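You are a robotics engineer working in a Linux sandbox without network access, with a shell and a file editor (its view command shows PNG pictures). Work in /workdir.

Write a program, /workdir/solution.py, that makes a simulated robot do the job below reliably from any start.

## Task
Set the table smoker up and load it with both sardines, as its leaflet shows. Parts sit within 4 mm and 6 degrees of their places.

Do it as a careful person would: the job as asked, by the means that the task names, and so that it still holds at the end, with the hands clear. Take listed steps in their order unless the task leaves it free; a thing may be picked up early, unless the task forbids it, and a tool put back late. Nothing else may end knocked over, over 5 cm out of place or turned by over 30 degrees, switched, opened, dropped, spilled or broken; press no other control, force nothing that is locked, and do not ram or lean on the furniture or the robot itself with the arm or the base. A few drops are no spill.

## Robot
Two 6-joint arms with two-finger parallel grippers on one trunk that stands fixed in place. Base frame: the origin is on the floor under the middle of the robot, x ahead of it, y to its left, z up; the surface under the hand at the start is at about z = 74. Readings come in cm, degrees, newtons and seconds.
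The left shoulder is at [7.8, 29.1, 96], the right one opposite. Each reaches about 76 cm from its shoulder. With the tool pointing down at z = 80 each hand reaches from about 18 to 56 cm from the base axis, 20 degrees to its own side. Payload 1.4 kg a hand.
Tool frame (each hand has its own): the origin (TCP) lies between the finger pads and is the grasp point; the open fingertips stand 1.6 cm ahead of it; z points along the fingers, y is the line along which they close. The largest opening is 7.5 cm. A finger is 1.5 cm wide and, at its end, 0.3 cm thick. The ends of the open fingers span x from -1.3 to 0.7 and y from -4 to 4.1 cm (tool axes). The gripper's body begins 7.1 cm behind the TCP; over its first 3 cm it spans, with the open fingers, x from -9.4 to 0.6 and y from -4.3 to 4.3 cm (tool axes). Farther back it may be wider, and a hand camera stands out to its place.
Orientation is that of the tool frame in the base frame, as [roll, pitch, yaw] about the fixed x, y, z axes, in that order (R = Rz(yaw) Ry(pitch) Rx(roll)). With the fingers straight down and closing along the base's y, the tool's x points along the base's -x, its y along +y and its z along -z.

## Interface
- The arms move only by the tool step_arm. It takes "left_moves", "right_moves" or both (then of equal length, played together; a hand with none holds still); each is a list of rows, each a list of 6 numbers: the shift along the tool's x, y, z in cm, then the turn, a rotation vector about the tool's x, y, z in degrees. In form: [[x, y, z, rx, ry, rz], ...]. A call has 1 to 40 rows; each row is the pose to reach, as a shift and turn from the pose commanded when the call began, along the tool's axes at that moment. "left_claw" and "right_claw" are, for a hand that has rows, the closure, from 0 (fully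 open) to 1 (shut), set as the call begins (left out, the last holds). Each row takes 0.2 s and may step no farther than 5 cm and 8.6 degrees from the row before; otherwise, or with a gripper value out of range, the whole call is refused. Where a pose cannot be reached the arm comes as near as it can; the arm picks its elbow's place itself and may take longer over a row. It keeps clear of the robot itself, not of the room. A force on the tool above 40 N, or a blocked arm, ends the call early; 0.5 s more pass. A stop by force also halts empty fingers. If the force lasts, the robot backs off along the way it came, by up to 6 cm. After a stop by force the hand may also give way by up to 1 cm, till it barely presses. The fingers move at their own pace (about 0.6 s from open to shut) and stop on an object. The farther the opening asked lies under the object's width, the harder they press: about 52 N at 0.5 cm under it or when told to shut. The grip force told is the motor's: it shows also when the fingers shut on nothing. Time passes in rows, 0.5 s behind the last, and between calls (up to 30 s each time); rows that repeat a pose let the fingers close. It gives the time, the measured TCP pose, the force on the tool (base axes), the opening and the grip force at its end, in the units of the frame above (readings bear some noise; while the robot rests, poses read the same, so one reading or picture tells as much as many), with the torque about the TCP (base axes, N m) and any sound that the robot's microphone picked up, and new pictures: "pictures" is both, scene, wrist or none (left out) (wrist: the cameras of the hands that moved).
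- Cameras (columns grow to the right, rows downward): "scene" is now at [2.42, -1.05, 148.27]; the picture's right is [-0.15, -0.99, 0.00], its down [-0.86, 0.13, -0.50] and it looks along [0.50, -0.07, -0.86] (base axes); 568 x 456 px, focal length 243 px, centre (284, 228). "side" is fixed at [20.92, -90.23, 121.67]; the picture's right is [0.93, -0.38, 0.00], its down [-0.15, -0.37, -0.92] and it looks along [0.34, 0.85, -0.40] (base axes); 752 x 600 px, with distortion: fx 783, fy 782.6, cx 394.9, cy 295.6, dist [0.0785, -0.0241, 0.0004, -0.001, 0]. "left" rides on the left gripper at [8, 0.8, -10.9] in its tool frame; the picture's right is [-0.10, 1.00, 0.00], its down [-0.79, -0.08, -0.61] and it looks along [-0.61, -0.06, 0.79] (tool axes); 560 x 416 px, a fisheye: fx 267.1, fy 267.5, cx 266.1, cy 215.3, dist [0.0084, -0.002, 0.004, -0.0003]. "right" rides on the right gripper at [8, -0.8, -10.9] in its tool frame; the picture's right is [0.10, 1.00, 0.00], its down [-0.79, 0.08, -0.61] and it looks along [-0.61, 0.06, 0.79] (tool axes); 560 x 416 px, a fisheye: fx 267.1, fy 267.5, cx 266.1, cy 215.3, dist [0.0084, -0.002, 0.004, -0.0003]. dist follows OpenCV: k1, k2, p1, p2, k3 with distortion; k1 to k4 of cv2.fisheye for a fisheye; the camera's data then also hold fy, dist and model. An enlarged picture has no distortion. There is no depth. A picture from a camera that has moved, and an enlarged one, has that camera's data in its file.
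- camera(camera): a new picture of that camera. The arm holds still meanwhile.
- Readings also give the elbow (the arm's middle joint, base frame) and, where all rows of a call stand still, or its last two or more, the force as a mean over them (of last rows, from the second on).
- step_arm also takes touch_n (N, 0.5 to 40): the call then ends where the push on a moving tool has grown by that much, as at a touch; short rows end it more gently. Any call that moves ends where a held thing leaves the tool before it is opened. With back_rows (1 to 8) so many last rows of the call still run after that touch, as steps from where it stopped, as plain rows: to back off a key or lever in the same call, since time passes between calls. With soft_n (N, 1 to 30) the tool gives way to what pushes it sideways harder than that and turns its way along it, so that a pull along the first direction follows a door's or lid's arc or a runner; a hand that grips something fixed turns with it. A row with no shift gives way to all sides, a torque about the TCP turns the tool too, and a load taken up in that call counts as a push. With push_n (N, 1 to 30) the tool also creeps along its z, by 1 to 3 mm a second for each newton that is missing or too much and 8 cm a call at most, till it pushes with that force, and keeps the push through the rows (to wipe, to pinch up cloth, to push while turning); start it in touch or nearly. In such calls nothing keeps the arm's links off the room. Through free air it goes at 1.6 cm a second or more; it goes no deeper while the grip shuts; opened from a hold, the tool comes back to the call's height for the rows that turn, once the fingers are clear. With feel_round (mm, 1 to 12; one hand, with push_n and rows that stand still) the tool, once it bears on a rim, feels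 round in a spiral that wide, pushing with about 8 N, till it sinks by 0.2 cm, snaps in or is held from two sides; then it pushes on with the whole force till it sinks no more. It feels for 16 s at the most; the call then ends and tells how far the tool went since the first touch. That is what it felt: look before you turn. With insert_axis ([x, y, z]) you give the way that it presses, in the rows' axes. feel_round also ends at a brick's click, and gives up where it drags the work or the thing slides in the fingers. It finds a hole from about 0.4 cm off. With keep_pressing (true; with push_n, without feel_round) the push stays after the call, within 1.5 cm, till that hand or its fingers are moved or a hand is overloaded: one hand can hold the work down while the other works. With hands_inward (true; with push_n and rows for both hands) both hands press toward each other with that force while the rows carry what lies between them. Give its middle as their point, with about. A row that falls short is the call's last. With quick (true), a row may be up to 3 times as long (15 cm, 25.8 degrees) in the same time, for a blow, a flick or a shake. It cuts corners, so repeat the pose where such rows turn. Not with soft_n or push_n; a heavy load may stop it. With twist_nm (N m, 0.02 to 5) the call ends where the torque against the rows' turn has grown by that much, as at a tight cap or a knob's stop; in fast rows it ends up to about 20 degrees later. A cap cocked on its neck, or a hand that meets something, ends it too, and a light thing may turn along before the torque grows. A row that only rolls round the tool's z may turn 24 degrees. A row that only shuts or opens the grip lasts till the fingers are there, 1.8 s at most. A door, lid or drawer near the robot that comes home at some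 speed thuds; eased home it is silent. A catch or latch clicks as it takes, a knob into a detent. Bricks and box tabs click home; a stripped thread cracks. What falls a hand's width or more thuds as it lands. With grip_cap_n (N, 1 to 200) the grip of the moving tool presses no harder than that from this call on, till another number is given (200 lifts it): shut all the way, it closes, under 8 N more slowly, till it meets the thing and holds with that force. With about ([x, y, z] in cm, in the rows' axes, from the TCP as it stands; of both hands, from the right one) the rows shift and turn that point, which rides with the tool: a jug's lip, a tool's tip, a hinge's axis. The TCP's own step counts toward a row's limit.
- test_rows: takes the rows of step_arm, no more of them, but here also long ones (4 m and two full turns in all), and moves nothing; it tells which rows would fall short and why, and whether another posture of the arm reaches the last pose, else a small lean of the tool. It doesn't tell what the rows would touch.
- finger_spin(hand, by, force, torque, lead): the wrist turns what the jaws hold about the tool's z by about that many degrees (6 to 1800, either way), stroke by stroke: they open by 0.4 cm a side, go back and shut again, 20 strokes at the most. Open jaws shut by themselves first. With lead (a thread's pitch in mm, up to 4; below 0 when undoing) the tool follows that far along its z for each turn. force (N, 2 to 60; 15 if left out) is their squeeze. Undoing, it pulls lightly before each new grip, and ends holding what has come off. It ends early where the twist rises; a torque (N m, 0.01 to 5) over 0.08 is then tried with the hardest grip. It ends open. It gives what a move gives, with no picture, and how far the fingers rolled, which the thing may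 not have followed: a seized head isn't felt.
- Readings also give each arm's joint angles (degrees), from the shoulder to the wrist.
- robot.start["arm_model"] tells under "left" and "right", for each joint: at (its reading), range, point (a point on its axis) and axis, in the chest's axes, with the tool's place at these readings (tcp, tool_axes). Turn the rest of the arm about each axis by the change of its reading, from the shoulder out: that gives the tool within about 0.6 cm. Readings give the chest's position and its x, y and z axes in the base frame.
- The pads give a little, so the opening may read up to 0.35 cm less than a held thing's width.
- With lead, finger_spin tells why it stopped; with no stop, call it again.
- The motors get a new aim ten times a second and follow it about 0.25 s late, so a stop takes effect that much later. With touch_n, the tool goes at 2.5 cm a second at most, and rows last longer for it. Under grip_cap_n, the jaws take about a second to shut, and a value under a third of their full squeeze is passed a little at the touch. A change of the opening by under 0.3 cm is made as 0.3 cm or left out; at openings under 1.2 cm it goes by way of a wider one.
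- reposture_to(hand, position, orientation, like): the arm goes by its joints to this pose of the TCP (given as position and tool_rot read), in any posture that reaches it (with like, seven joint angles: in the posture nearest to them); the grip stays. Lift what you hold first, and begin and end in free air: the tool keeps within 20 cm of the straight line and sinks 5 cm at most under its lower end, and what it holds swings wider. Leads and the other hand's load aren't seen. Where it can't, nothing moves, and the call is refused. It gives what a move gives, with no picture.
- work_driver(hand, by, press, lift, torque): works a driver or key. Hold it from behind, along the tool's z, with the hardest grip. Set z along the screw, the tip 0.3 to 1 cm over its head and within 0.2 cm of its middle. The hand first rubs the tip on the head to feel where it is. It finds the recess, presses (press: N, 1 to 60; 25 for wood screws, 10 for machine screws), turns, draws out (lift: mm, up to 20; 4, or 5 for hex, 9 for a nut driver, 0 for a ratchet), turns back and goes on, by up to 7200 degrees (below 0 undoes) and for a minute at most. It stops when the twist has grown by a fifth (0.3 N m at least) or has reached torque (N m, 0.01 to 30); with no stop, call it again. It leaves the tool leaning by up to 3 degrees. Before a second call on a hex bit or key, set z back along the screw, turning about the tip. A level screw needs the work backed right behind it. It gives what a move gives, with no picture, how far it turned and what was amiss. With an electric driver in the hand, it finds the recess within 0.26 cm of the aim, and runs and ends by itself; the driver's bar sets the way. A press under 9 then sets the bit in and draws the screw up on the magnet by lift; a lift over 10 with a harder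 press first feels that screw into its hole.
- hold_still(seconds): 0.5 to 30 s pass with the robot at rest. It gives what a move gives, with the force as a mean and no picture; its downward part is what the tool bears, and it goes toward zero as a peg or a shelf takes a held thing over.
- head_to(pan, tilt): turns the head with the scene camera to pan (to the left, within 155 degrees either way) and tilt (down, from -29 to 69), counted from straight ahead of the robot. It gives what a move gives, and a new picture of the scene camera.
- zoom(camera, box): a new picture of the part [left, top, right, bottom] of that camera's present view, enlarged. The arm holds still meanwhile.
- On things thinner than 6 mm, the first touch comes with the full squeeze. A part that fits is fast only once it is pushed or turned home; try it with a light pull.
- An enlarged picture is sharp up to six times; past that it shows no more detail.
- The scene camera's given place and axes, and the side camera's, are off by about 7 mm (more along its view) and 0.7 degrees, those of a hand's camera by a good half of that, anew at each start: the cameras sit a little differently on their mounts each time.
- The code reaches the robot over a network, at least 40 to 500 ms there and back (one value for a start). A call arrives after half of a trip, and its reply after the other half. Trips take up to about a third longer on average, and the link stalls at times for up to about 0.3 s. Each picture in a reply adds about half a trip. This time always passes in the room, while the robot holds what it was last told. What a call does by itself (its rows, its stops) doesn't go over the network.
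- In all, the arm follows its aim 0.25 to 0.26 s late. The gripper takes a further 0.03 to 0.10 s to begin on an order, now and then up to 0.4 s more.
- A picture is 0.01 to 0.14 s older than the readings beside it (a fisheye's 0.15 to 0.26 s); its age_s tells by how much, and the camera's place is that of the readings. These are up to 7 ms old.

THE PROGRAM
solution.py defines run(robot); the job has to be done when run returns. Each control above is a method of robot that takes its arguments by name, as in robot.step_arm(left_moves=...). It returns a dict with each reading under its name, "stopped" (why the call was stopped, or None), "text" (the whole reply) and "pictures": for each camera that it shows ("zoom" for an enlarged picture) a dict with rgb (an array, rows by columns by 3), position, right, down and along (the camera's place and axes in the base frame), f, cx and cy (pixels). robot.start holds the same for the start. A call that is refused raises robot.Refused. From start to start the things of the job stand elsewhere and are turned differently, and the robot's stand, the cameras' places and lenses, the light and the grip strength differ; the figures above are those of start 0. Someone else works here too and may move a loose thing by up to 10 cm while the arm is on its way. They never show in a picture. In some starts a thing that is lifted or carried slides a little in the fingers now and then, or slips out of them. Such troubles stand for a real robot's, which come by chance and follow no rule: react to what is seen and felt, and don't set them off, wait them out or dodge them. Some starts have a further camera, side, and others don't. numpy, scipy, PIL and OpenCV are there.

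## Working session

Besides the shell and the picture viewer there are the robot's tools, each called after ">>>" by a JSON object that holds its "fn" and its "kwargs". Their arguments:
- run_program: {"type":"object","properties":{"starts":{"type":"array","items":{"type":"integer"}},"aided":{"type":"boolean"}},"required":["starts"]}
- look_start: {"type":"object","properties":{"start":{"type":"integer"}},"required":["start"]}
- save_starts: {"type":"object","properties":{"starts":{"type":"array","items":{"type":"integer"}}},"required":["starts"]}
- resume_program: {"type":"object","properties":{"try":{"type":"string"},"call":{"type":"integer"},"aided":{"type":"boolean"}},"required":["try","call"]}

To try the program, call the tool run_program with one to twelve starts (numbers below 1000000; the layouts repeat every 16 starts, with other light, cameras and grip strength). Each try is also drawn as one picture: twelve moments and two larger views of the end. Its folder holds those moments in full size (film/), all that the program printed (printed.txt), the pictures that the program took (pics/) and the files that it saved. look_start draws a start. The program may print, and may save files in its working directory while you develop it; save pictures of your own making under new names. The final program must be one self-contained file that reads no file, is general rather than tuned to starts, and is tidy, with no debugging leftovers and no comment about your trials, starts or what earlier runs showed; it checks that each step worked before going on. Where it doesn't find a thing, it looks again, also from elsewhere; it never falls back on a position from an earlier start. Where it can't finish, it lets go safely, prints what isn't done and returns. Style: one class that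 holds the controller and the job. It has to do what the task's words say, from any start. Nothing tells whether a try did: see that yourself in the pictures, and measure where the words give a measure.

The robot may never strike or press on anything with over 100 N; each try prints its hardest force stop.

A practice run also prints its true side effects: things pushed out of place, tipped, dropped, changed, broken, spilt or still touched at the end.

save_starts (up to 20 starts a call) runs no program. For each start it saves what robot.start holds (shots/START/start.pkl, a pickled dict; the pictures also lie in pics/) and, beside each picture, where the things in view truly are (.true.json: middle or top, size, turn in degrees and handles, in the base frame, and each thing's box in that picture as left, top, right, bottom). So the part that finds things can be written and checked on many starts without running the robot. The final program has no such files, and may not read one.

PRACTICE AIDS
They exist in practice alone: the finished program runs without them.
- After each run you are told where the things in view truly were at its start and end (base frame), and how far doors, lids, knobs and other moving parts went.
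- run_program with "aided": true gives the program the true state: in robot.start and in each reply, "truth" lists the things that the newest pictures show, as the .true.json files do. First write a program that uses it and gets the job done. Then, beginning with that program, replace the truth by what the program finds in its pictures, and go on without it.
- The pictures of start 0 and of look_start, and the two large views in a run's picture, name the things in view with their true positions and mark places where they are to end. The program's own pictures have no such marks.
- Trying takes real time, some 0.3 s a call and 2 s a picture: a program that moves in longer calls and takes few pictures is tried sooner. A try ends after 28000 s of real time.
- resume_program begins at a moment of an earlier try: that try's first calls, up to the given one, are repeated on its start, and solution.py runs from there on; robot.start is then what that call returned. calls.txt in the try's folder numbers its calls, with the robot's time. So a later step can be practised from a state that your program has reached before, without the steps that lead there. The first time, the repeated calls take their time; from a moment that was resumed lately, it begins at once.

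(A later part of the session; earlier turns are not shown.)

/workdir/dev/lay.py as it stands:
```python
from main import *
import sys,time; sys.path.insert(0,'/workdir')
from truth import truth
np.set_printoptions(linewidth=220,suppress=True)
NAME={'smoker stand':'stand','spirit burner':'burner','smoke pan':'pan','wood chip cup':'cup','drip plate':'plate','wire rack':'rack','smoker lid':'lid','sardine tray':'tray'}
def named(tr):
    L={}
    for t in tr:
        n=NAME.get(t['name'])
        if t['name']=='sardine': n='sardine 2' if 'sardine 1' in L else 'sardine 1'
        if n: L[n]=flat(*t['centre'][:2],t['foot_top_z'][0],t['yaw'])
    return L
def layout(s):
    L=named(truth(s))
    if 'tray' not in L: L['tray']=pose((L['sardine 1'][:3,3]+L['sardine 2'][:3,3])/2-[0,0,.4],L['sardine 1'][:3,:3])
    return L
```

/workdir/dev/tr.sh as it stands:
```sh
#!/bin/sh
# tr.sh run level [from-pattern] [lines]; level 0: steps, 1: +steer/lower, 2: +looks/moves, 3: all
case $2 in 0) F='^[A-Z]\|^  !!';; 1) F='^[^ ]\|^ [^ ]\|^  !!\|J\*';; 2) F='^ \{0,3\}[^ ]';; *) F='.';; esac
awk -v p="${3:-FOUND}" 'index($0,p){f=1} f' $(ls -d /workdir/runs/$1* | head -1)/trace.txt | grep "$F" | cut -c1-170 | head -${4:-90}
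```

```bash
cd /workdir; cat src/p4_plan.py
```

```text
# ---------------------------------------------------------------- grasps

# Where each part belongs: on what and how high above that one's foot. On its way down it passes gates, narrow places
# that high above its seat (0: it is lined up once more before it lands), with this clearance. Its height, as the cameras
# tell it, may be off by slack, and while it is held it seems nearer to the robot by bias.
Seat = namedtuple('Seat', 'support height gates clearance slack bias')
SEATS = {
    'burner': Seat('stand', .6, (.7,), .2, .38, -.03),
    'pan': Seat('stand', 6.2, (1.2,), .2, .6, .08),
    'cup': Seat('pan', .33, (7.45, .55), .2, .38, 0),
    'plate': Seat('pan', .33, (7.45, 3.7, 0), .3, .7, .1),
    'rack': Seat('pan', 4, (3.8, 0), .3, .7, .06),
    'sardine': Seat('pan', 4.4, (3.4, 0), .25, .6, 0),
    'lid': Seat('pan', 7.05, (.75,), .3, .38, .03),
}
STEPS = ('burner', 'pan', 'cup', 'plate', 'rack', 'sardine 1', 'sardine 2', 'lid')
SARDINE_OFFSET = 2.82
ROUND = ('burner', 'cup')
HEADINGS = {'burner': 1, 'cup': 1, 'sardine': 360}  # the turn after which a part looks the same, if not 180
FOOT = {what: np.array(mirrored([corner])) for what, corner in (
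    ('stand', (3, 3, 0)), ('burner', (0, 0, 0)), ('cup', (0, 0, 0)), ('pan', (9.2, 5.8, 0)), ('plate', (7.65, 5.3, 0)),
    ('rack', (8.7, 5.3, 0)), ('sardine', (3.5, .2, .8)), ('lid', (8.7, 5.3, 0)))}

# Holds: where on the part, how high the fingertips, the camera's sides, the width held, the opening to come with,
# how far the fingers reach over it, and a cost.
ALL_SIDES = tuple(range(0, 360, 15))
HOLDS = {
    'stand': [((0, 0), .55, ALL_SIDES, 6.2, 7.5, .7, 0)],
    'burner': [((0, 0), 1.15, ALL_SIDES, 5, 6.2, 1.35, 0)],
    'cup': [((0, 0), .8, ALL_SIDES, 4.5, 5.4, 1.2, 0)],
    'lid': [((0, 0), 1.7, ALL_SIDES, 2.8, 4.4, 2, 0)],
    'pan': [((x, y), 5.4, (0, 180), .2, 2, 2.4, .08 * x * x) for x in (-4, -2, 0, 2, 4) for y in (-5.7, 5.7)],
    'plate': [((x, 0), 2.6, (0, 180), .36, 1.8, .8, .5 * x * x) for x in (-1, 0, 1)] + [((0, 0), 2.6, (90, 270), 4, 5, .8, .6)],
    'rack': [((x, 0), 1, (0, 180), .3, 1.8, 2, .4 * x * x) for x in (-1, 0, 1)] + [((0, 0), 1.2, (90, 270), 4.9, 5.9, 1.8, .6)],
    'sardine': [((x, 0), .15, (0, 180), 2.8, 3.3, 1.3, .3 * (x + 1.2) ** 2) for x in (-2.2, -1.2, -.2)],
    'sardine askew': [((x, 0), .15, (0, 180), width, width + .5, 1.3, cost) for x, width, cost in ((-4.6, 2.3, .8), (-1.2, 2.8, 0), (3.7, 1.8, .8))],
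}
# Grasps of one family differ only by a turn that leaves the part looking the same.
Grasp = namedtuple('Grasp', 'pose depth width opening cost family')
LEANS, TOPPLED_LEANS = list(range(-10, 51, 5)), [-80, -70, -60, -50, -40, 65, 75, 85, 95]
TWISTS = list(itertools.product(range(-24, 25, 8), (-12, 0, 12)))  # about the upright and about a fish's length


def make_grasps(what):
    grasps, families = [], {}
    leans, twists = LEANS + TOPPLED_LEANS * (what in ROUND), TWISTS if what == 'sardine askew' else [(0, 0)]
    for (x, y), tips, sides, width, opening, depth, cost in HOLDS[what]:
        for side, lean, (skew, roll) in itertools.product(sides, leans, twists):
            axes, wide = turn([np.radians(roll), 0, 0]) @ tool((0, 0, 0), side + skew, lean)[:3, :3], opening + .04 * abs(skew)
            lowest = min((axes @ [edge, end * wide / 2, 1.6])[2] for edge in (.7, -.5) for end in (-1, 1))
            place = np.array([x, y, 0]) - axes @ [.1, 0, 1.6 - depth / 2]
            same = (x, y, side) if kind(what) == 'sardine' else () if what in ROUND else min((x, y, side), (-x, -y, (side + 180) % 360))
            grasps.append(Grasp(pose((*place[:2], tips - lowest), axes), depth, width, wide,
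                                cost + ((lean - 10) ** 2 + skew ** 2 + 3 * roll ** 2) / 900, families.setdefault((same, lean), len(families))))
    return sorted(grasps, key=lambda grasp: grasp.family)


def hull(opening):
    """Points on the fingers, the gripper's body and its camera, in the tool frame."""
    finger = ((1.6, .7, -.5, .2), (.8, .75, -1.3, .33), (-.1, .8, -2.2, .47), (-1, .9, -3, .6), (-1.8, .95, -3.8, .9),
              (-2.5, 1, -4.5, 1.2), (-3.5, 1.05, -6, 1.6), (-4.2, 1.1, -9.2, 1.9), (-5.3, 1.1, -9.3, 2.35))
    points = [(x, side * (opening / 2 + y), z) for z, front, back, thick in finger for side in (-1, 1)
              for x in np.linspace(back, front, 2 + int((front - back) / 1.4)) for y in (0, thick)]
    points += itertools.product(np.linspace(-9.4, .8, 5), np.linspace(-4.3, 4.3, 5), (-6.3, -8))
    points += itertools.product(range(0, 8), (-1, 1), (-11.3,))
    points += [(8.7 + x, y, z - 11.8) for x, z in ((-1.4, 0), (1.4, 0), (0, 1.4), (0, -1.4)) for y in (-1.8, 1.8)]
    return np.array(points, float)


GRASPS = {what: make_grasps(what) for what in HOLDS}
GRASP_POSES = {what: np.array([grasp.pose for grasp in grasps]) for what, grasps in GRASPS.items()}
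GRASP_COSTS = {what: np.array([grasp.cost for grasp in grasps]) for what, grasps in GRASPS.items()}
GRASP_HULLS = {what: np.array([apply(grasp.pose, hull(grasp.opening)) for grasp in grasps]) for what, grasps in GRASPS.items()}
FAMILIES = {what: grasps[-1].family + 1 for what, grasps in GRASPS.items()}
TALLEST = 8
BERTH = .03 + .05 * np.maximum(np.linalg.norm(hull(0) - [0, 0, 1.6], axis=1) - 1, 0)


def by_family(what, costs):
    return costs.reshape(costs.shape[:-1] + (FAMILIES[what], -1))


def others(layout, *names):
    return [(kind(name), T) for name, T in layout.items() if name not in names]


def crowding(what, T, things):
    """A cost for each grasp of a part at T among things; infinite where the hand doesn't fit."""
    points = apply(T, GRASP_HULLS[what])
    free = np.minimum(room(points, things + [(kind(what), T)]), points[..., 2] - TABLE)
    spare = ((free - BERTH) / (2 * BERTH))[:, BERTH > .3].min(1)
    costs = .4 * np.clip(1 - spare, 0, 1) ** 2 + .8 * (free < BERTH).any(1) + GRASP_COSTS[what] / 2
    if kind(what) == 'sardine':  # the rack's fin must not come between the fingers
        spans = np.array([np.linspace(*apply(T @ grasp.pose, mirrored([(.1, grasp.opening / 2, .6)], (1,))), 15) for grasp in GRASPS[what]])
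        costs[room(spans, things).min(1) == 0] = np.inf
    return np.where((free > .65 * BERTH).all(1), costs, np.inf)


def beyond(points, ground):
    """How far points are outside the known table, where other things may stand; toward the robot there are none."""
    planes = ground[ground[:, 0] > -.5]
    return (points[..., :2] @ planes[:, :2].T + planes[:, 2]).max(-1)


def trespass(points, ground):
    """A cost for a hand whose points are low over the unknown table."""
    return .5 * (np.maximum(beyond(points, ground) - 3.5, 0) * (points[..., 2] < TABLE + TALLEST + 2.5)).max(-1)


def access(what, T, things, rise, shunned=()):
    """A cost for each hand and grasp of a part at T, from where it has to go up by rise. It is higher near the
    shunned pairs of hand and tool pose."""
    poses = T @ GRASP_POSES[what]
    costs = np.array([np.maximum(strain(hand, poses), strain(hand, flat(z=rise) @ poses)) for hand in HANDS])
    for hand, failed in shunned:
        costs[HANDS.index(hand)] += .7 * np.exp(-((poses - failed) ** 2 * [4, 4, 4, .05]).sum((1, 2)))
    return costs + crowding(what, T, things)


def survey(what, places, crowded):
    """Like access for many places at once, by place, hand and family, with one crowding for all."""
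    usable = np.isfinite(crowded)
    costs = np.full((len(places), 2, len(crowded)), np.inf)
    for h, hand in enumerate(HANDS):
        near = np.linalg.norm(places[:, :2, 3] - SHOULDER[hand][:2], axis=1) < 72
        costs[np.ix_(near, [h], usable)] = (strain(hand, places[near, None] @ GRASP_POSES[what][usable]) + crowded[usable])[:, None]
    return by_family(what, costs).min(-1)


# ---------------------------------------------------------------- plans

Transfer = namedtuple('Transfer', 'cost hand grasp goal')
Slide = namedtuple('Slide', 'cost route')
TOLL, DETOUR, CRAMPED = 1.5, 3.0, 16.0


def seat_pose(name, layout, flip=0):
    """Where a part belongs, its support being where the layout has it."""
    seat = SEATS[kind(name)]
    offset = {'sardine 1': SARDINE_OFFSET, 'sardine 2': -SARDINE_OFFSET}.get(name, 0)
    return layout[seat.support] @ flat(yaw=flip) @ flat(0, offset, seat.height)


def rise(name):
    return SEATS[kind(name)].gates[0] + 1


def transfer(name, layout, goal, lift, ground, shunned=()):
    """The best hand and grasp to take a part to goal, and that goal turned as the grasp will bring it."""
    what, things = kind(name), others(layout, name)
    pick, place = (by_family(what, access(what, T, things, up, shunned) + trespass(apply(T, GRASP_HULLS[what]), ground))
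                   for T, up in ((layout[name], 3), (goal, lift)))
    costs = pick.min(-1) + place.min(-1)
    h, family = np.unravel_index(costs.argmin(), costs.shape)
    taken, given = (GRASPS[what][family * pick.shape[-1] + side[h, family].argmin()] for side in (pick, place))
    return Transfer(costs.min(), HANDS[h], taken, goal @ given.pose @ inv(taken.pose))


def clear_at(what, places, things, ground, margin):
    """At which places a part would stand on the known table with that much room around it."""
    x, y = HALF_SIZE[what]
    ring = [(a, b) for a in np.linspace(-x, x, 9) for b in np.linspace(-y, y, 7)]
    points = apply(places, np.array([(a, b, .5) for a, b in ring]))
    on_table = (points[..., :2] @ ground[:, :2].T + ground[:, 2]).max((1, 2)) < 0
    result = on_table.copy()
    for other, T in things:
        local = np.abs(apply(inv(T), points.reshape(-1, 3))[:, :2]).reshape(len(places), -1, 2)
        result &= np.linalg.norm(np.maximum(local - HALF_SIZE[other], 0), axis=-1).min(1) > margin
    return result


def free_places(name, layout, ground):
    yaws = range(0, HEADINGS.get(kind(name), 180), 20)
    places = np.array([flat(x, y, TABLE, yaw) for x in np.arange(24, 64, 2.) for y in np.arange(-40, 41, 2.) for yaw in yaws])
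    return places[clear_at(kind(name), places, others(layout, name), ground, 1.2)]


def resting_place(name, layout, ground, hand, grasp, near):
    """A free place on the table, not far from near, where the hand can put down what it holds."""
    places = free_places(name, layout, ground)
    places = np.vstack([places @ flat(yaw=yaw) for yaw in range(0, 360, 30 if kind(name) in ROUND else 180)])
    costs = strain(hand, places @ grasp.pose) + .1 * np.linalg.norm(places[:, :2, 3] - near[:2, 3], axis=1)
    for index in np.argsort(costs)[:200]:
        points = apply(places[index] @ grasp.pose, hull(grasp.opening))
        if costs[index] < np.inf and room(points, others(layout, name)).min() > .8 and not trespass(points, ground):
            return places[index]
    return near


def stopover(name, layout, goal, ground, shunned):
    """A transfer to a free place on the table from where the part can better be taken to goal."""
    what, things = kind(name), others(layout, name)
    places = free_places(name, layout, ground)
    there = survey(what, places, crowding(what, flat(z=TABLE), []))
    first = (there + by_family(what, access(what, layout[name], things, 3)).min(-1)).min((1, 2))
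    second = (there + by_family(what, access(what, goal, things, rise(name))).min(-1)).min((1, 2))
    plans = [Transfer(np.inf, None, None, None)]
    for index in np.argsort(first + second)[:40:4]:
        plan = transfer(name, layout, places[index], 3, ground, shunned)
        onward = transfer(name, {**layout, name: plan.goal}, goal, rise(name), ground, shunned)
        plans.append(plan._replace(cost=plan.cost + onward.cost))
    return min(plans, key=lambda plan: plan.cost)


def tipped(what, slant):
    """A round part tipped that far toward its x, its lowest point at zero."""
    return pose((0, 0, HALF_SIZE[what][0] * np.sin(np.radians(slant))), turn([0, np.radians(slant), 0]))


def at_rest(T):
    """A round part rocked from T onto its foot or its side, whichever is nearer."""
    axis, lying = T[:3, 2], tilt(T) > 60
    about = np.cross([0, 0, 1], axis)
    return nudge(T, np.r_[0, 0, 0, about / (np.linalg.norm(about) + 1e-9) * np.radians(90 * lying - tilt(T))])


def righting(name, layout, ground, shunned):
    """A transfer that turns a round part from its side so far that it drops on its foot, or from upside down onto its side.
    Where that can't be done, it lays the part as it is where it can."""
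    what, spots, plans = kind(name), free_places(name, layout, ground), [Transfer(np.inf, None, None, None)]
    pick = by_family(what, access(what, layout[name], others(layout, name), 3)).min(-1)
    for slant, cost in ((25, 1.2), (42, 2.1), (90, 4.5)) if tilt(layout[name]) > 60 else ((80, 0), (0, 4.5)):
        places = np.vstack([spots @ flat(yaw=yaw) @ tipped(what, slant) for yaw in range(0, 360, 30)])
        there = survey(what, places, crowding(what, flat(z=TABLE) @ tipped(what, slant), []))
        rest = cost + np.where(slant % 90, 0, 2 * there.min((1, 2))) + .04 * np.abs(places[:, 0, 3] - 40)
        for index in np.argsort((there + pick).min((1, 2)) + rest)[:240:10]:
            plan = transfer(name, layout, places[index], 3, ground, shunned)
            plans.append(plan._replace(cost=plan.cost + rest[index]))
    return min(plans, key=lambda plan: plan.cost)


def aside(name, layout, ground):
    """A transfer to a free place on the table that leaves more room round the stand."""
    places = free_places(name, layout, ground)
    gaps = np.linalg.norm(apply(places, SKELETON[kind(name)])[..., :2] - layout['stand'][:2, 3], axis=-1).min(1)
    plans = [transfer(name, layout, place, 3, ground) for place in places[np.argsort(-gaps)[:8]]]
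    return next((plan for plan in plans if plan.cost < DETOUR), Transfer(np.inf, None, None, None))


def with_stand_at(T, layout, done):
    motion = T @ inv(layout['stand'])
    return {name: motion @ place if name == 'stand' or name in done else place for name, place in layout.items()}


def outlook(layout, done, stands, flips):
    """What each step still to do would cost, by pose of the stand and step."""
    layout, columns = dict(layout), {}
    motions = stands @ inv(layout['stand'])
    built = ['stand'] + list(done)
    for name in (name for name in STEPS if name not in done):
        what, goals = kind(name), [seat_pose(name, layout, flip) for flip in (flips if kind(name) == 'sardine' else [0])]
        pick = by_family(what, access(what, layout[name], others(layout, name, *built[:len(built) * (len(stands) > 1)]), 3)).min(-1)
        crowded = crowding(what, goals[0], [(kind(part), layout[part]) for part in built])
        place = np.array([survey(what, flat(z=rise(name)) @ motions @ goal, crowded) for goal in goals])
        columns[name] = np.minimum((place + pick).min((2, 3)), place.min((2, 3)) + DETOUR + pick.min())
        layout[name] = goals[0]
        built.append(name)
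    costs = np.stack([np.broadcast_to(column, (len(flips), len(stands))) for column in columns.values()], -1)
    best = np.minimum(costs, 20).sum(-1).argmin(0)
    return costs[best, np.arange(len(stands))], np.array(flips)[best]


def burden(costs):
    return np.minimum(costs, 20).sum(-1)


def best_slide(layout, done, ground, flips):
    """The least cost of the steps still to do, and the poses along which the stand is to be slid for that."""
    start = layout['stand']
    stay = Slide(burden(outlook(layout, done, start[None], flips)[0])[0], [])
    if stay.cost < TOLL + .4 * (len(STEPS) - len(done)):
        return stay
    cells = list(itertools.product(range(-11, 4), range(-13, 14), range(-8, 9)))
    places = np.array([flat(start[0, 3] + 1.75 * i, start[1, 3] + 1.75 * j, TABLE, heading(start) + 15 * k) for i, j, k in cells])
    things = others(layout, 'stand', *done)
    near = np.min([np.linalg.norm(places[:, :2, 3] - SHOULDER[hand][:2], axis=1) for hand in HANDS], axis=0) < 65
    free = {cell: place for cell, place, ok in zip(cells, places, near & clear_at('stand', places, things, ground, .9)) if ok}
    routes, queue = {}, [(0., (0, 0, 0), [])]
    while queue:
        length, cell, route = heapq.heappop(queue)
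        if cell not in routes:
            routes[cell] = length, route
            for step in itertools.product((-1, 0, 1), repeat=3):
                after = tuple(np.add(cell, step))
                if after in free and after not in routes:
                    heapq.heappush(queue, (length + np.linalg.norm(step), after, route + [after]))
    ends = [cell for cell in routes if any(cell) and sum(cell) % 2 == 0]
    if not ends:
        return stay
    effort = TOLL + .1 * np.array([routes[cell][0] for cell in ends])
    rough = effort + burden(outlook(layout, done, np.array([free[cell] for cell in ends]), flips)[0])
    slides = [stay]
    for index in np.argsort(rough)[:12:2]:
        route = [free[cell] for cell in routes[ends[index]][1]]
        costs = outlook(with_stand_at(route[-1], layout, done), done, route[-1][None], flips)[0]
        slides.append(Slide(effort[index] + burden(costs)[0], route))
    return min(slides, key=lambda slide: slide.cost)


def clearing(layout, done, ground, flips, cost):
    """A loose part and its transfer aside, if a slide of the stand then beats this cost."""
    best = None
    for name in ('plate', 'rack', 'cup', 'pan', 'lid'):
        plan = aside(name, layout, ground)
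        if plan.cost < np.inf:
            total = DETOUR + plan.cost + best_slide({**layout, name: plan.goal}, done, ground, flips).cost
            if total < cost:
                best, cost = (name, plan), total
    return best


def stroke(layout, done, route, shunned):
    """The hand and grasp to move the stand by, and as much of the route as that grasp can follow."""
    costs = []
    for T in [layout['stand']] + route:
        moved = with_stand_at(T, layout, done)
        costs.append(access('stand', T, others(moved, 'stand'), 1 if costs else 3, shunned))
    worst = np.maximum.accumulate(costs)
    count = max([n for n in range(1, len(route) + 1) if worst[n].min() < 4], default=0)
    h, index = np.unravel_index((worst[count] + np.mean(costs[:count + 1], axis=0)).argmin(), worst[count].shape)
    return HANDS[h], GRASPS['stand'][index], route[:count]


def fallen(what, T, things):
    """Where a part lands if it falls straight down from T."""
    falls = np.arange(0, 30, .2)
    points = apply(T, SKELETON[what]) - falls[:, None, None] * [0, 0, 1]
    return flat(z=-falls[np.argmax(np.minimum(room(points, things), points[..., 2] - TABLE).min(1) < .1)]) @ T


def known_table(layout):
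    """Half-planes (a x + b y + c < 0) around where the parts stand, and a little farther behind the stand."""
    corners = [apply(T, np.c_[mirrored([(*HALF_SIZE[kind(name)], 0)])]) for name, T in layout.items()]
    behind = layout['stand'][:3, 3] + [[12.5, -7, 0], [12.5, 7, 0]]
    planes = ConvexHull(np.vstack(corners + [behind])[:, :2]).equations
    return planes - [0, 0, 1]
```

```bash
cd /workdir; sh dev/tr.sh 029_start67 1 | cut -c1-200 | grep -v "^ steer\|^ lower\|^ relax" | head -90; cat dev/drops; grep -n "DRAGGED" -B12 -A6 dev/tracer.py | head -60
```

```text
FOUND  missing {'sardine 1'}
TROUBLE not found: sardine 1
FOUND  missing {'sardine 1'}
TROUBLE not found: sardine 1
FOUND sar[42 -4]-108 missing 
PICK sardine 1 left lean 10 [-4.7 0.0 1.8] side 70 t=780
TROUBLE the sardine 1 is not where it was
FOUND sar[43 -5]-105 missing 
PICK sardine 1 right lean 10 [3.8 0.0 1.8] side -106 t=826
DRAGGED [-0.6 2.5 4.5] 169 -> [0.0 2.9 4.6] -179
   #51 s pan*87 sta*83 sar1J*90 [.02 .01 .15][-8.2 -0.2 0.1] err[-.02 -.03 -.04]-0.1
PICK sardine 1 right lean 10 [-1.1 -0.2 2.2] side -93 t=886
   #56 r sar1J*83 [-.11 -.43 .73][-2.0 -3.3 -0.3] 
DRAGGED [0.1 2.8 4.3] -179 -> [0.0 3.0 4.1] -180
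PICK sardine 1 right lean 10 [-1.1 -0.2 2.2] side -94 t=935
DRAGGED [-0.1 3.0 4.4] -179 -> [0.1 3.2 4.1] 180
   #71 s pan*87 sta*84 sar1J*82 [.03 -.17 -.44][20.7 7.8 -3.8] err[.08 .34 .58]-3.7
PICK sardine 1 right lean 10 [3.8 0.0 1.8] side -96 t=982
DRAGGED [-0.2 3.2 5.1] 176 -> [-0.1 2.5 5.1] -175
PICK sardine 1 right lean 10 [-1.1 0.2 2.2] side -89 t=1030
DRAGGED [0.2 2.5 4.5] -176 -> [0.0 3.0 4.4] -178
PICK sardine 1 right lean 10 [-1.1 0.2 2.2] side -93 t=1078
   #96 r sar1J*84 [-.04 .07 -.55][2.6 3.3 4.2] 
   #98 r sar1J*75 [.03 -.19 .53][-0.2 -1.2 1.2] 
DRAGGED [-0.0 3.0 4.3] -178 -> [0.2 3.1 4.5] 179
PICK sardine 1 right lean 5 [-2.2 0.0 1.8] side -96 t=1127
PUT sardine 1 [34.0 12.0 74.0] -20
PICK sardine 1 right lean 15 [-1.3 0.0 1.9] side 158 t=1202
SEAT sardine 1 far [43.0 -4.0 84.7] strain 0.0
   #123 r sar1J*71 pan*66 [.04 -.18 1.37][-5.8 1.1 2.4] 
   #124 s pan*88 sta*85 handJ* [1.18 -.58 -.40][1.3 4.0 -3.8] err[-.02 -.25 -.25]0.6
DROP sardine 1 from 87.9 [44.2 -3.5 86.5]
TROUBLE test drop
TROUBLE no hand reaches the sardine 1 and its seat
TROUBLE no hand reaches the sardine 1 and its seat
TROUBLE no hand reaches the sardine 1 and its seat
TROUBLE no hand reaches the sardine 1 and its seat
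TROUBLE no hand reaches the sardine 1 and its seat
TROUBLE no hand reaches the sardine 1 and its seat
TROUBLE Not done: sardine 1, sardine 2, lid
END
{'sardine 1':[(0.5,-1.1,3.6,3)],'sardine 2':[(-.5,-1.35,3.8,0),(1,1.5,3.6,-12)]}
98-        if s.drops.get(s.hold.name):
99-            name,hand=s.hold[:2]; G=goal@flat(*s.drops[name].pop(0))@inv(s.local[name])
100-            s.travel(hand,flat(z=2)@G); s.watch_load(SEATS[kind(name)].support); s.move(hand,G); s.watch_load(SEATS[kind(name)].support); s.move(hand,G)
101-            s.grip(hand,s.opening[hand]+1.2); s.drop(); raise RuntimeError('test drop')
102-        if not far: s.events.append((round(s.clock),'reseat '+s.hold.name))
103-        return super().seat(place,far)
104-    def put_down(s,goal):
105-        s.log('PUT',s.hold.name,f(goal[:3,3],1),'%.0f'%heading(goal)); s.events.append((round(s.clock),'put '+s.hold.name))
106-        return super().put_down(goal)
107-    def drag(s,name):
108-        a=inv(s.world('pan'))@s.world(name); r=super().drag(name)
109-        if r:
110:            b=inv(s.world('pan'))@s.world(name); s.log('DRAGGED',f(a[:3,3],1),'%.0f'%heading(a),'->',f(b[:3,3],1),'%.0f'%heading(b)); s.events.append((round(s.clock),'drag'))
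111-        return r
112-    def drop(s):
113-        z=s.world(s.hold.name)[2,3]; super().drop(); s.log('DROP',s.hold.name,'from %.1f'%z,f(s.world(s.hold.name)[:3,3],1))
114-    def arrange(s):
115-        a=s.world('stand'); r=super().arrange()
116-        if r: s.log('ARRANGED',f(a[:2,3],1),'%.0f'%heading(a),'->',f(s.world('stand')[:2,3],1),'%.0f'%heading(s.world('stand')))
```

```bash
cd /workdir; cat src/p1_geometry.py src/p2_shapes.py
```

```text
"""Sets up the table smoker and loads it with both sardines. Lengths are in cm, angles in degrees."""
import heapq
import itertools
from collections import Counter, namedtuple

import cv2
import numpy as np
from scipy.spatial import ConvexHull
from scipy.spatial.transform import Rotation

TABLE = 74.0
HANDS = ('left', 'right')
EYE = np.eye(4)


# ---------------------------------------------------------------- poses

def pose(position=(0, 0, 0), axes=np.eye(3)):
    T = np.eye(4)
    T[:3, :3], T[:3, 3] = axes, position
    return T


def turn(radians):
    return cv2.Rodrigues(np.asarray(radians, float).reshape(3, 1))[0]


def flat(x=0, y=0, z=0, yaw=0):
    return pose((x, y, z), turn([0, 0, np.radians(yaw)]))


def heading(T):
    return np.degrees(np.arctan2(T[1, 0], T[0, 0]))


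def tilt(T):
    return np.degrees(np.arccos(np.clip(T[2, 2], -1, 1)))


def inv(T):
    return pose(-T[:3, :3].T @ T[:3, 3], T[:3, :3].T)


def apply(T, points):
    return np.asarray(points) @ np.swapaxes(T[..., :3, :3], -1, -2) + (T[:3, 3] if T.ndim == 2 else T[:, None, :3, 3])


def nudge(T, step):
    """T shifted by step[:3] and turned about its own origin by step[3:] (radians)."""
    return pose(T[:3, 3] + step[:3], turn(step[3:]) @ T[:3, :3])


def between(A, B):
    """The nudge that takes A to B."""
    return np.r_[B[:3, 3] - A[:3, 3], Rotation.from_matrix(B[:3, :3] @ A[:3, :3].T).as_rotvec()]


def spread(shift, angle):
    """Covariance of a nudge with these standard deviations."""
    return np.diag(np.r_[np.ones(3) * shift, np.ones(3) * np.radians(angle)] ** 2)


def lever(arm):
    """How a nudge of a body acts at a point that far from its pivot."""
    return np.block([[np.eye(3), np.cross(np.eye(3), arm).T], [np.zeros((3, 3)), np.eye(3)]])


def both(T):
    """T's axes, for both halves of a nudge."""
    return np.kron(np.eye(2), T[:3, :3])


def turned(covariance, T):
    return both(T) @ covariance @ both(T).T


def tool(position, side=180, lean=0):
    """Fingers down, the hand's camera on the given side, the hand leaning toward it."""
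    return flat(*position, side) @ pose(axes=np.diag([1., -1, -1]) @ turn([0, -np.radians(lean), 0]))


# ---------------------------------------------------------------- arm

UPPER_ARM, FOREARM, WRIST, HAND, ROLL_OFFSET, STRAIGHT_ELBOW = 26.4, 25.22, 7.39, 16.6, 4.44, 13.74
SHOULDER = {'left': np.array([6., 30, 96]), 'right': np.array([6., -30, 96])}
BODY_FRONT = 19
HAND_CORNERS = np.array([(x, side * y, z) for x, y, z in ((10, 2, -12), (1, 4.5, -7), (-9.4, 4.5, -7)) for side in (-1, 1)])


def joints(hand, T):
    """Six joint angles for tool poses, and seventh the distance from shoulder to wrist."""
    x, z = T[..., :3, 0], T[..., :3, 2]
    wrist = T[..., :3, 3] - ROLL_OFFSET * x - HAND * z - SHOULDER[hand]
    swing = np.arctan2(wrist[..., 1], wrist[..., 0])
    ahead = np.stack([np.cos(swing), np.sin(swing), 0 * swing], -1)
    pitch = np.arctan2((z * ahead).sum(-1), z[..., 2]) % (2 * np.pi)
    sideways = np.arcsin(np.clip(z[..., 1] * ahead[..., 0] - z[..., 0] * ahead[..., 1], -1, 1))
    out = np.hypot(wrist[..., 0], wrist[..., 1]) - 2 - WRIST * np.sin(pitch)
    up = wrist[..., 2] - WRIST * np.cos(pitch)
    span = np.hypot(out, up)
    bend = np.arccos(np.clip((span ** 2 - UPPER_ARM ** 2 - FOREARM ** 2) / (2 * UPPER_ARM * FOREARM), -1, 1))
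    shoulder = np.arctan2(out, up) - np.arctan2(FOREARM * np.sin(bend), UPPER_ARM + FOREARM * np.cos(bend))
    unrolled = ahead * np.cos(pitch)[..., None] - np.array([0, 0, 1.]) * np.sin(pitch)[..., None]
    roll = np.arctan2((np.cross(unrolled, x) * z).sum(-1), (unrolled * x).sum(-1))
    elbow = bend + np.radians(STRAIGHT_ELBOW)
    angles = np.stack([swing, shoulder, elbow, pitch - shoulder - elbow, sideways, roll], -1)
    return np.concatenate([np.degrees(angles), span[..., None]], -1)


def forward(hand, q):
    """The tool pose at these joint angles."""
    swing, shoulder, elbow, wrist, sideways, roll = np.radians(q[:6])
    ahead, across = np.array([np.cos(swing), np.sin(swing), 0]), np.array([-np.sin(swing), np.cos(swing), 0])

    def link(angle):
        return ahead * np.sin(angle) + np.array([0, 0, np.cos(angle)])

    pitch = shoulder + elbow + wrist
    place = (SHOULDER[hand] + 2 * ahead + UPPER_ARM * link(shoulder) + WRIST * link(pitch)
             + FOREARM * link(shoulder + elbow - np.radians(STRAIGHT_ELBOW)))
    z, unrolled = link(pitch) * np.cos(sideways) + across * np.sin(sideways), link(pitch + np.pi / 2)
    x = unrolled * np.cos(roll) + np.cross(z, unrolled) * np.sin(roll)
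    return pose(place + ROLL_OFFSET * x + HAND * z, np.c_[x, np.cross(z, x), z])


def strain(hand, T):
    """Grows as tool poses near the arm's limits or the robot's body; infinite a little beyond them."""
    inward = -(T[..., 0, :3] @ HAND_CORNERS.T).min(-1) - T[..., 0, 3]
    q = np.concatenate([np.abs(joints(hand, T)[..., 3:]), inward[..., None]], -1)
    easy, limit = np.array([72, 45, 90, 46, -BODY_FRONT - 2.5]), np.array([85, 75, 113, 50.6, -BODY_FRONT])
    over = np.maximum((q - easy) / (limit - easy), 0)
    return np.where(over.max(-1) < 1.15, (over ** 3 + 10 * np.maximum(over - 1, 0)) @ [1, 1, 1, 2, 1], np.inf)


def within_reach(hand, T):
    """The joint angles for a tool pose, leant outward a little and then drawn toward the shoulder as far as needed."""
    toward = np.r_[SHOULDER[hand][:2] - T[:2, 3], 0]
    toward /= np.linalg.norm(toward)
    steps = [np.r_[toward * max(0, .4 * (n - 4)), np.radians(min(n, 4)) * np.cross([0, 0, 1], toward)] for n in np.arange(0, 24, .5)]
    q = joints(hand, np.array([nudge(T, step) for step in steps]))
    return q[np.argmax((q[:, 6] < 51.4) & (np.abs(q[:, 3]) < 86.5)), :6]


def eased(start, goal, pace):
    """Tool poses from start to goal, about pace apart; the camera swings round on the robot's side."""
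    sides = [np.degrees(np.arctan2(T[0, 1], -T[1, 1])) % 360 for T in (start, goal)]
    A, B = (pose(T[:3, 3], (flat(yaw=-side) @ T)[:3, :3]) for T, side in zip((start, goal), sides))
    step, swing = between(A, B), sides[1] - sides[0]
    length = max(np.linalg.norm(step[:3]), np.hypot(swing, np.degrees(np.linalg.norm(step[3:]))) / 2.5)
    shares = np.linspace(0, 1, int(1.5 * length / pace) + 2 + 2 * (length > .3))[1:]
    return [pose(T[:3, 3], (flat(yaw=sides[0] + swing * share) @ T)[:3, :3])
            for share in shares ** 2 * (3 - 2 * shares) for T in [nudge(A, step * share)]]


# ---------------------------------------------------------------- shapes
# Each has its origin in the middle of its foot and its x axis along its length. Lines, circles (radius, z) and the
# flanks of rods (end, end, radius) or of a fish's body (x, half width) are what a camera sees as edges; along gaps it
# should see none. Boxes and tubes (inner radius, outer radius, z0, z1) hide what is behind them, lattices other parts only.

Shape = namedtuple('Shape', 'lines boxes circles rods tubes body lattices gaps', defaults=((),) * 8)


def mirrored(items, axes=(0, 1)):
    items = [np.array(item, float) for item in items]
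    for axis in axes:
        items += [item * np.where(np.arange(3) == axis, -1, 1) for item in items]
    return items


def path(*points):
    return list(zip(points[:-1], points[1:]))


def rectangle(x, y, z, corner=0.0):
    return (mirrored([((x, corner - y, z), (x, y - corner, z))], (0,))
            + mirrored([((corner - x, y, z), (x - corner, y, z))], (1,)))


def block(x, y, z0, z1):
    return rectangle(x, y, z1) + rectangle(x, y, z0) + mirrored([((x, y, z0), (x, y, z1))])


def upright(radius, z0, z1):
    return (0, 0, z0), (0, 0, z1), radius


def stand_shape():
    post = (path((7.7, 6.4, .42), (7.7, 6.4, 7.4), (9.8, 6.4, 7.4), (9.8, 4.3, 7.4), (9.8, 4.3, .42))
            + path((7.7, 6, .42), (7.7, 6, 7.4), (9.4, 6, 7.4), (9.4, 4.3, 7.4), (9.4, 4.3, .42))
            + path((9.8, 6.4, 0), (9.8, 6.4, 7.4)))
    bar = [((x, -y, z), (x, y, z)) for x, y in ((7.25, 6), (9.8, 4.3)) for z in (5.75, 6.15)]
    base = mirrored([((-7.7, 6.4, .42), (7.7, 6.4, .42))], (1,)) + mirrored([((9.8, -4.3, .42), (9.8, 4.3, .42))], (0,))
    return Shape(lines=rectangle(9.8, 6.4, 0) + base + mirrored(post) + mirrored(bar, (0,)),
                 boxes=[((-9.8, -6.4, 0), (9.8, 6.4, .42))] + mirrored([((7.25, -6.2, 5.75), (9.8, 6.2, 6.15))], (0,))
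                 + mirrored([((7.7, 6, 0), (9.8, 6.4, 7.4)), ((9.4, 4.3, 0), (9.8, 6.4, 7.4))]),
                 circles=[(2.7, 1.25), (3.1, 1.25), (2.7, .42), (3.1, .42)], tubes=[(2.7, 3.1, 0, 1.25)])


def pan_shape():
    ledge = [((x, -5.6, z), (x, 5.6, z)) for x, z in ((7.95, 4.05), (7.95, 3.75), (9, 4.05))]
    handle = [((10.6, -2, z), (10.6, 2, z)) for z in (5.3, 6.55)]
    rims = [line for size in ((9.2, 5.8, 7.8), (9, 5.6, 7.8), (9.2, 5.8, 0), (9, 5.57, .33)) for line in rectangle(*size, .4)]
    end = [((9, -5.6, 0), (9.2, 5.6, 7.8)), ((7.95, -5.6, 3.75), (9, 5.6, 4.05)), ((9.2, -2, 5.4), (10.6, 2, 6.6))]
    return Shape(lines=rims + mirrored([((9.15, 5.68, 0), (9.15, 5.68, 7.8))]) + mirrored(ledge + handle, (0,)),
                 boxes=[((-9.2, -5.8, 0), (9.2, 5.8, .2))] + mirrored(end, (0,))
                 + mirrored([((-9, 5.6, 0), (9, 5.8, 7.8))], (1,)),
                 circles=[(2.45, .75), (2.8, .75), (2.45, .2), (2.8, .2)], tubes=[(2.45, 2.8, 0, .75)])


def plate_shape():
    legs = (mirrored([((7.65, -5.3, 0), (7.65, 5.3, 0))], (0,))
            + mirrored([((7.65, 5.3, 0), (7.65, 5.3, 2.5)), ((7.38, 5.3, 0), (7.38, 5.3, 2.23))]))
    return Shape(lines=rectangle(7.65, 5.3, 2.5) + legs + mirrored([((-7.38, 5.3, 2.23), (7.38, 5.3, 2.23))], (1,))
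                 + block(2, .18, 2.5, 3.4),
                 boxes=[((-7.65, -5.3, 2.23), (7.65, 5.3, 2.5)), ((-2, -.18, 2.5), (2, .18, 3.4))]
                 + mirrored([((7.38, -5.3, 0), (7.65, 5.3, 2.5))], (0,)))


def rack_shape():
    wires = mirrored([((x, 2.8, .3), (x, 4.3, .3)) for x in np.linspace(-7.93, 7.93, 11)], (1,))
    return Shape(lines=block(2.45, .15, .4, 2.97), boxes=[((-2.45, -.15, .4), (2.45, .15, 2.97))],
                 rods=[(*rod, .15) for rod in rectangle(8.55, 5.15, .15, .3)] + [(*wire, .1) for wire in wires],
                 lattices=[((-8.7, -5.3, 0), (8.7, 5.3, .25))], gaps=mirrored([((x, -4.5, .2), (x, 4.5, .2)) for x in (9.1, 9.4)], (0,)))


def fingers_shape(opening):
    """The edges of the fingers that their camera sees, in the tool frame."""
    y = opening / 2
    return Shape(lines=mirrored(path((.9, y + .12, -5.25), (.9, y, -1.4), (.9, y, 1.25), (.9, y + .2, 1.25),
                                     (.9, y + .6, -1.4), (.9, y + 2.3, -5.55)), (1,)))


def gripper_shape(opening):
    """What the hand hides, in the tool frame."""
    y = opening / 2
    finger = [((back, y, z0), (1, y + thick, z1))
              for z0, z1, back, thick in ((0, 1.6, -2, .5), (-1.5, 0, -3.4, .8), (-3, -1.5, -5, 1.4), (-6, -3, -9.4, 2.4))]
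    return Shape(boxes=mirrored(finger, (1,)) + [((-9.4, -4.5, -9), (1, 4.5, -5.5)), ((-7.3, -2.9, -17), (-1.5, 2.9, -7))])


def arm_shapes(hand, T):
    """The camera's stalk, the wrist and the forearm of a hand at T, each with its pose."""
    swing, shoulder, elbow, wrist = joints(hand, T)[:4]
    link = flat(*apply(T, [-ROLL_OFFSET, 0, -HAND]), swing) @ pose(axes=turn(np.radians([0, shoulder + elbow + wrist, 0])))
    return [(Shape(boxes=[((0, -.5, -12.5), (9.5, .5, -11))]), T),
            (Shape(boxes=[((-9.5, -2, -3.2), (-1, 2, 1.5)), ((-7, -2, -7), (-2, 2, 0))]), link),
            (Shape(boxes=[((-3.3, -2.3, -25), (1.5, 2.3, 2))]), link @ pose((0, 0, -WRIST), turn(np.radians([0, -wrist, 0]))))]


SHAPES = {
    'stand': stand_shape(),
    'pan': pan_shape(),
    'plate': plate_shape(),
    'burner': Shape(circles=[(2.5, 0), (2.5, 2.5), (1.65, 3), (1.65, 3.6), (1.35, 3.6)],
                    rods=[upright(2.5, 0, 2.5), upright(1.65, 3, 3.6)], tubes=[(0, 2.5, 0, 2.5), (0, 1.65, 0, 3.6)]),
    'cup': Shape(circles=[(2.25, 0), (2.25, 2), (2.12, 2), (2.12, 1.95)], rods=[upright(2.25, 0, 2)],
                 tubes=[(0, 2.25, 0, 1.7), (2.12, 2.25, 0, 2)]),
    'rack': rack_shape(),
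    'lid': Shape(lines=rectangle(8.7, 5.3, 0), gaps=rectangle(8.7, 5.3, 1.05, 1),
                 boxes=[((-9.27, -5.87, .8), (9.27, 5.87, 1.05)), ((-8.7, -5.3, 0), (8.7, 5.3, .8))],
                 rods=[upright(1.4, 2.1, 3.6)] + [(*rod, .14) for rod in rectangle(9.28, 5.88, .925)],
                 circles=[(1.4, 2.1), (1.4, 3.6)], tubes=[(0, 1.4, 2.1, 3.6)]),
    'tray': Shape(lines=rectangle(8, 6.25, .8, 1.2) + rectangle(7.75, 6, .9, 1.2), boxes=[((-7.7, -6, 0), (7.7, 6, .25))],
                  lattices=mirrored([((7.75, -6.25, 0), (8, 6.25, .9))], (0,)) + mirrored([((-8, 6, 0), (8, 6.25, .9))], (1,))),
    'sardine': Shape(lines=mirrored(path((5.2, .42, .8), (7.03, 1.41, .8), (5.77, 0, .8)), (1,)) + path((-6.8, -.15, .8), (-6.8, .15, .8)),
                     body=[(-6.8, .15), (-6.55, .38), (-5.6, .85), (-4, 1.19), (-1.7, 1.33), (1, 1.23), (3.3, .84), (5.2, .31)],
                     boxes=[((-4, -.8, .35), (1, .8, 1.25))], lattices=[((-5, -1.3, .5), (2.5, 1.3, 1.1)), ((-6.8, -.9, 0), (6.8, .9, 1.6))]),
}
CUP_ENDS = Shape(circles=[(r, z) for r in (.5, 1, 1.5) for z in (0, 2)], tubes=[(0, 2.25, 0, 2)])
CUP_OVER = pose((0, 0, 2), np.diag([1., -1, -1]))


def kind(name):
    return name.split()[0]


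def outline(shape, eye, step):
    """Points along the shape's edges as seen from eye, their directions, and a number for each edge, below zero for gaps."""
    lines = [np.array(line, float) for line in shape.lines]
    for side in (-1, 1):
        for a, b, r in shape.rods:
            ends = np.array([a, b], float)
            axis = (ends[1] - ends[0]) / np.linalg.norm(ends[1] - ends[0])
            toward = eye - ends[0] - axis * (axis @ (eye - ends[0]))
            far = max(np.linalg.norm(toward), r)
            lines.append(ends + r / far * (r / far * toward + side * np.sqrt(1 - (r / far) ** 2) * np.cross(axis, toward)))
        if shape.body:
            x, r = np.array(shape.body).T
            y, z = eye[1], (eye[2] - .75) / .59
            a = np.arctan2(z, y) + side * np.arccos(np.clip((r + np.gradient(r, x) * (eye[0] - x)) / np.hypot(y, z), -.8, .8))
            lines += [np.array(line) for line in path(*np.c_[x, r * np.cos(a), .75 + .59 * r * np.sin(a)])]
    points, ways, numbers = [], [], []
    for number, (a, b) in enumerate([*shape.gaps, *lines], -len(shape.gaps)):
        length = np.linalg.norm(b - a)
        n = max(1, int(length / step))
        points.append(a + (np.arange(n)[:, None] + .5) / n * (b - a))
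        ways.append(np.tile((b - a) / length, (n, 1)))
        numbers.append(np.full(n, number))
    for number, (r, z) in enumerate(shape.circles):
        n = max(16, int(2 * np.pi * r / step))
        a = (np.arange(n) + .5) * 2 * np.pi / n
        points.append(np.c_[r * np.cos(a), r * np.sin(a), np.full(n, z)])
        ways.append(np.c_[-np.sin(a), np.cos(a), 0 * a])
        numbers.append(len(lines) + 4 * number + np.arange(n) * 4 // n)
    return np.vstack(points), np.vstack(ways), np.concatenate(numbers)


def hidden(shape, points, eye, grow):
    """Which points the shape hides from eye: grown a little for other things, shrunk for its own edges."""
    ray = eye - points
    ray[np.abs(ray) < 1e-9] = 1e-9
    result = np.zeros(len(points), bool)
    if shape.boxes:
        boxes = np.sort([*shape.boxes, *shape.lattices * (grow > 0)], axis=1)
        a, b = ((boxes[:, 0] - grow - points[:, None]) / ray[:, None], (boxes[:, 1] + grow - points[:, None]) / ray[:, None])
        result |= (np.maximum(np.minimum(a, b).max(2), 0) < np.minimum(np.maximum(a, b).min(2), 1)).any(1)
    for inner, outer, z0, z1 in shape.tubes:
        a, b = (z0 - grow - points[:, 2]) / ray[:, 2], (z1 + grow - points[:, 2]) / ray[:, 2]
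        enter, leave = np.maximum(np.minimum(a, b), 0), np.minimum(np.maximum(a, b), 1)
        closest = np.clip(-(points[:, :2] * ray[:, :2]).sum(1) / (ray[:, :2] ** 2).sum(1), enter, leave)
        r = [np.linalg.norm(points[:, :2] + t[:, None] * ray[:, :2], axis=1) for t in (enter, leave, closest)]
        result |= (enter < leave) & (r[2] < outer + grow) & (np.maximum(r[0], r[1]) > (inner - grow if inner else -1))
    return result


def distance(shape, points):
    """From points to the shape; zero inside it and, as hands come from above, under its boxes."""
    result = np.full(points.shape[:-1], np.inf)
    for box in list(shape.boxes) + list(shape.lattices):
        low, high = np.sort(np.array(box, float), axis=0)
        low[2] = -np.inf
        result = np.minimum(result, (np.maximum(np.maximum(low - points, points - high), 0) ** 2).sum(-1))
    for inner, outer, z0, z1 in shape.tubes:
        r, z = np.hypot(points[..., 0], points[..., 1]), points[..., 2]
        result = np.minimum(result, (r - np.clip(r, inner, outer)) ** 2 + (z - np.clip(z, z0, z1)) ** 2)
    return np.sqrt(result)


def room(points, things):
    """From points to the nearest of things, a list of (kind, pose)."""
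    result = np.full(points.shape[:-1], 9.0)
    for what, T in things:
        local = apply(inv(T), points.reshape(-1, 3)).reshape(points.shape)
        near = (np.abs(local[..., :2]) < HALF_SIZE[what] + 4).all(-1) & (local[..., 2] < 12)
        result[near] = np.minimum(result[near], distance(SHAPES[what], local[near]))
    return result


SKELETON = {what: outline(shape._replace(gaps=()), np.array([0, 0, 50.]), 1.2)[0] for what, shape in SHAPES.items()}
HALF_SIZE = {what: np.abs(points[:, :2]).max(0) for what, points in SKELETON.items()}
```

```bash
cd /workdir; grep -n "def step" -A32 /tmp/main_old.py; cat dev/t_cramp.py; for r in runs/02[0-8]_*; do n=$(grep -c "SEAT sardine . near" $r/trace.txt 2>/dev/null); [ "$n" != "0" ] && [ -n "$n" ] && echo $r $n; done; ls runs/02[0-8]_*/trace.txt | wc -l
```

```text
1609:    def step(self, name):
1610-        """Takes a part to its seat, or makes a move that has to come before that."""
1611-        layout, what = self.layout(), kind(name)
1612-        support, loose = SEATS[what].support, self.parent[name] is None
1613-        if what in ROUND and tilt(layout[name]) > 60 or name == 'cup' and self.cup_upside_down:
1614-            return self.shift(name, righting(name, layout, self.ground, self.shunned))
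1615-        if name == 'sardine 1' and loose and 'sardine 2' not in self.done:
1616-            self.flips = list(outlook(layout, self.done, layout['stand'][None], [0, 180])[1])
1617-        goal = seat_pose(name, layout, self.flips[0] * (what == 'sardine'))
1618-        plan = transfer(name, layout, goal, rise(name), self.ground, self.shunned)
1619-        sideways, _, _, angle = self.offset(name)
1620-        from_afar = sideways > 1.6 or angle > 15
1621-        if from_afar and loose and (name == 'pan' or name == 'burner' and plan.cost > 2) and self.arrange():
1622-            return
1623-        if from_afar and plan.cost > DETOUR + 1:
1624-            first = stopover(name, layout, goal, self.ground, self.shunned)
1625-            if first.cost + TOLL < plan.cost:
1626-                return self.shift(name, first)
1627-        if not from_afar and plan.cost == np.inf:
1628-            plan = transfer(name, {**layout, name: self.nearest_seat(name)}, goal, 0, self.ground, self.shunned)
1629-        if plan.cost == np.inf:
1630-            raise RuntimeError(f'no hand reaches the {name} and its seat')
1631-        self.lift(name, plan.hand, plan.grasp, 3.5 if from_afar else .5)
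1632-        self.seat(inv(layout[support]) @ plan.goal, from_afar)
1633-
1634-    def nearest_seat(self, name):
1635-        seats = [seat_pose(name, self.layout(), flip) for flip in (self.flips if kind(name) == 'sardine' else (0, 180))]
1636-        return min(seats, key=lambda T: abs(heading(inv(T) @ self.world(name))))
1637-
1638-    def offset(self, name):
1639-        """How far a part is from its seat: sideways, in height, in tilt and in heading."""
1640-        T = inv(self.nearest_seat(name)) @ self.world(name)
1641-        return np.linalg.norm(T[:2, 3]), abs(T[2, 3]), tilt(T), abs(heading(T)) * (kind(name) not in ROUND)
from lay import *
rng=np.random.default_rng(0)
S=flat(47,-6,TABLE,-105); L={'stand':S}; L['burner']=seat_pose('burner',L); L['pan']=seat_pose('pan',L)
out=[]
for y in []:
    row=''
    for x in np.arange(-6.6,6.7,1.1):
        T=L['pan']@flat(x,y,.3+.5*(np.hypot(x,y)<5)); c=access('cup',T,others(L),3).min(); row+='%5.1f'%c
    print(row)
for n in ('cup','plate','rack'): L[n]=seat_pose(n,L)
for y in list(np.arange(1.5,4.3,.5)):
    row='%.1f '%y
    for yaw in range(-30,31,5):
        T=L['pan']@flat(0,y,4.4,yaw); p=apply(inv(L['pan'])@T,np.r_[[(x,s*r,0) for x,r in SHAPES['sardine'].body for s in(-1,1)],[(7,1.4,0),(7,-1.4,0)]])
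        row+='%5.1f'%access('sardine askew',T,others(L),1).min() if np.abs(p[:,1]).max()<5.62 else '    .'
    print(row)
41
```

```bash
cd /workdir; grep -h "^SEAT " runs/02[0-8]_*/trace.txt | awk '{print $2, $3, $4}' | sed 's/ \[.*//' | sort | uniq -c; grep -l "SEAT sardine.*near\|SEAT sardine.*again" runs/*/trace.txt | head -30; sed -n 90,104p dev/tracer.py; cd dev; OMP_NUM_THREADS=1 python t_cramp.py
```

```text
     39 burner far
     34 cup far
      1 lid NEAR
     32 lid far
      4 pan NEAR
     37 pan far
      4 plate NEAR
     35 plate far
     12 rack NEAR
     33 rack far
      2 sardine 1 NEAR
     32 sardine 1 far
      4 sardine 2 NEAR
     32 sardine 2 far
        super().grip(hand,opening,*a); s.log('  grip',hand,'%.1f'%opening,'->',s.opening[hand],s.reply[hand+'_grip_force'])
    def pick(s,name,hand,grasp):
        s.log('PICK',name,hand,'lean',lean(grasp),f(grasp.pose[:3,3],1),'side %.0f'%heading(s.world(name)@grasp.pose),'t=%.0f'%s.clock)
        return super().pick(name,hand,grasp)
    def seat(s,place,far):
        goal=s.world(SEATS[kind(s.hold.name)].support)@place
        s.log('SEAT',s.hold.name,'far' if far else 'NEAR',f(goal[:3,3],1),'strain %.1f'%strain(s.hold.hand,goal@inv(s.local[s.hold.name])))
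        if not hasattr(s,'drops'): s.drops=eval(open('/workdir/dev/drops').read()) if os.path.exists('/workdir/dev/drops') else {}
        if s.drops.get(s.hold.name):
            name,hand=s.hold[:2]; G=goal@flat(*s.drops[name].pop(0))@inv(s.local[name])
            s.travel(hand,flat(z=2)@G); s.watch_load(SEATS[kind(name)].support); s.move(hand,G); s.watch_load(SEATS[kind(name)].support); s.move(hand,G)
            s.grip(hand,s.opening[hand]+1.2); s.drop(); raise RuntimeError('test drop')
        if not far: s.events.append((round(s.clock),'reseat '+s.hold.name))
        return super().seat(place,far)
    def put_down(s,goal):
1.5   0.4  0.4  0.4  0.4  0.4  0.5  0.5  0.5  0.4  0.4  0.5    .    .
2.0   0.4  0.4  0.5  0.5  0.6  0.5  0.4  0.4  0.4  0.4    .    .    .
2.5     .    .  0.7  0.4  0.4  0.2  0.4  0.4  0.4    .    .    .    .
3.0     .    .    .  0.3  0.3  0.3  0.3  0.3  0.3    .    .    .    .
3.5     .    .    .    .  0.4  0.3  0.3  0.3    .    .    .    .    .
4.0     .    .    .    .    .  0.6  0.6    .    .    .    .    .    .
```

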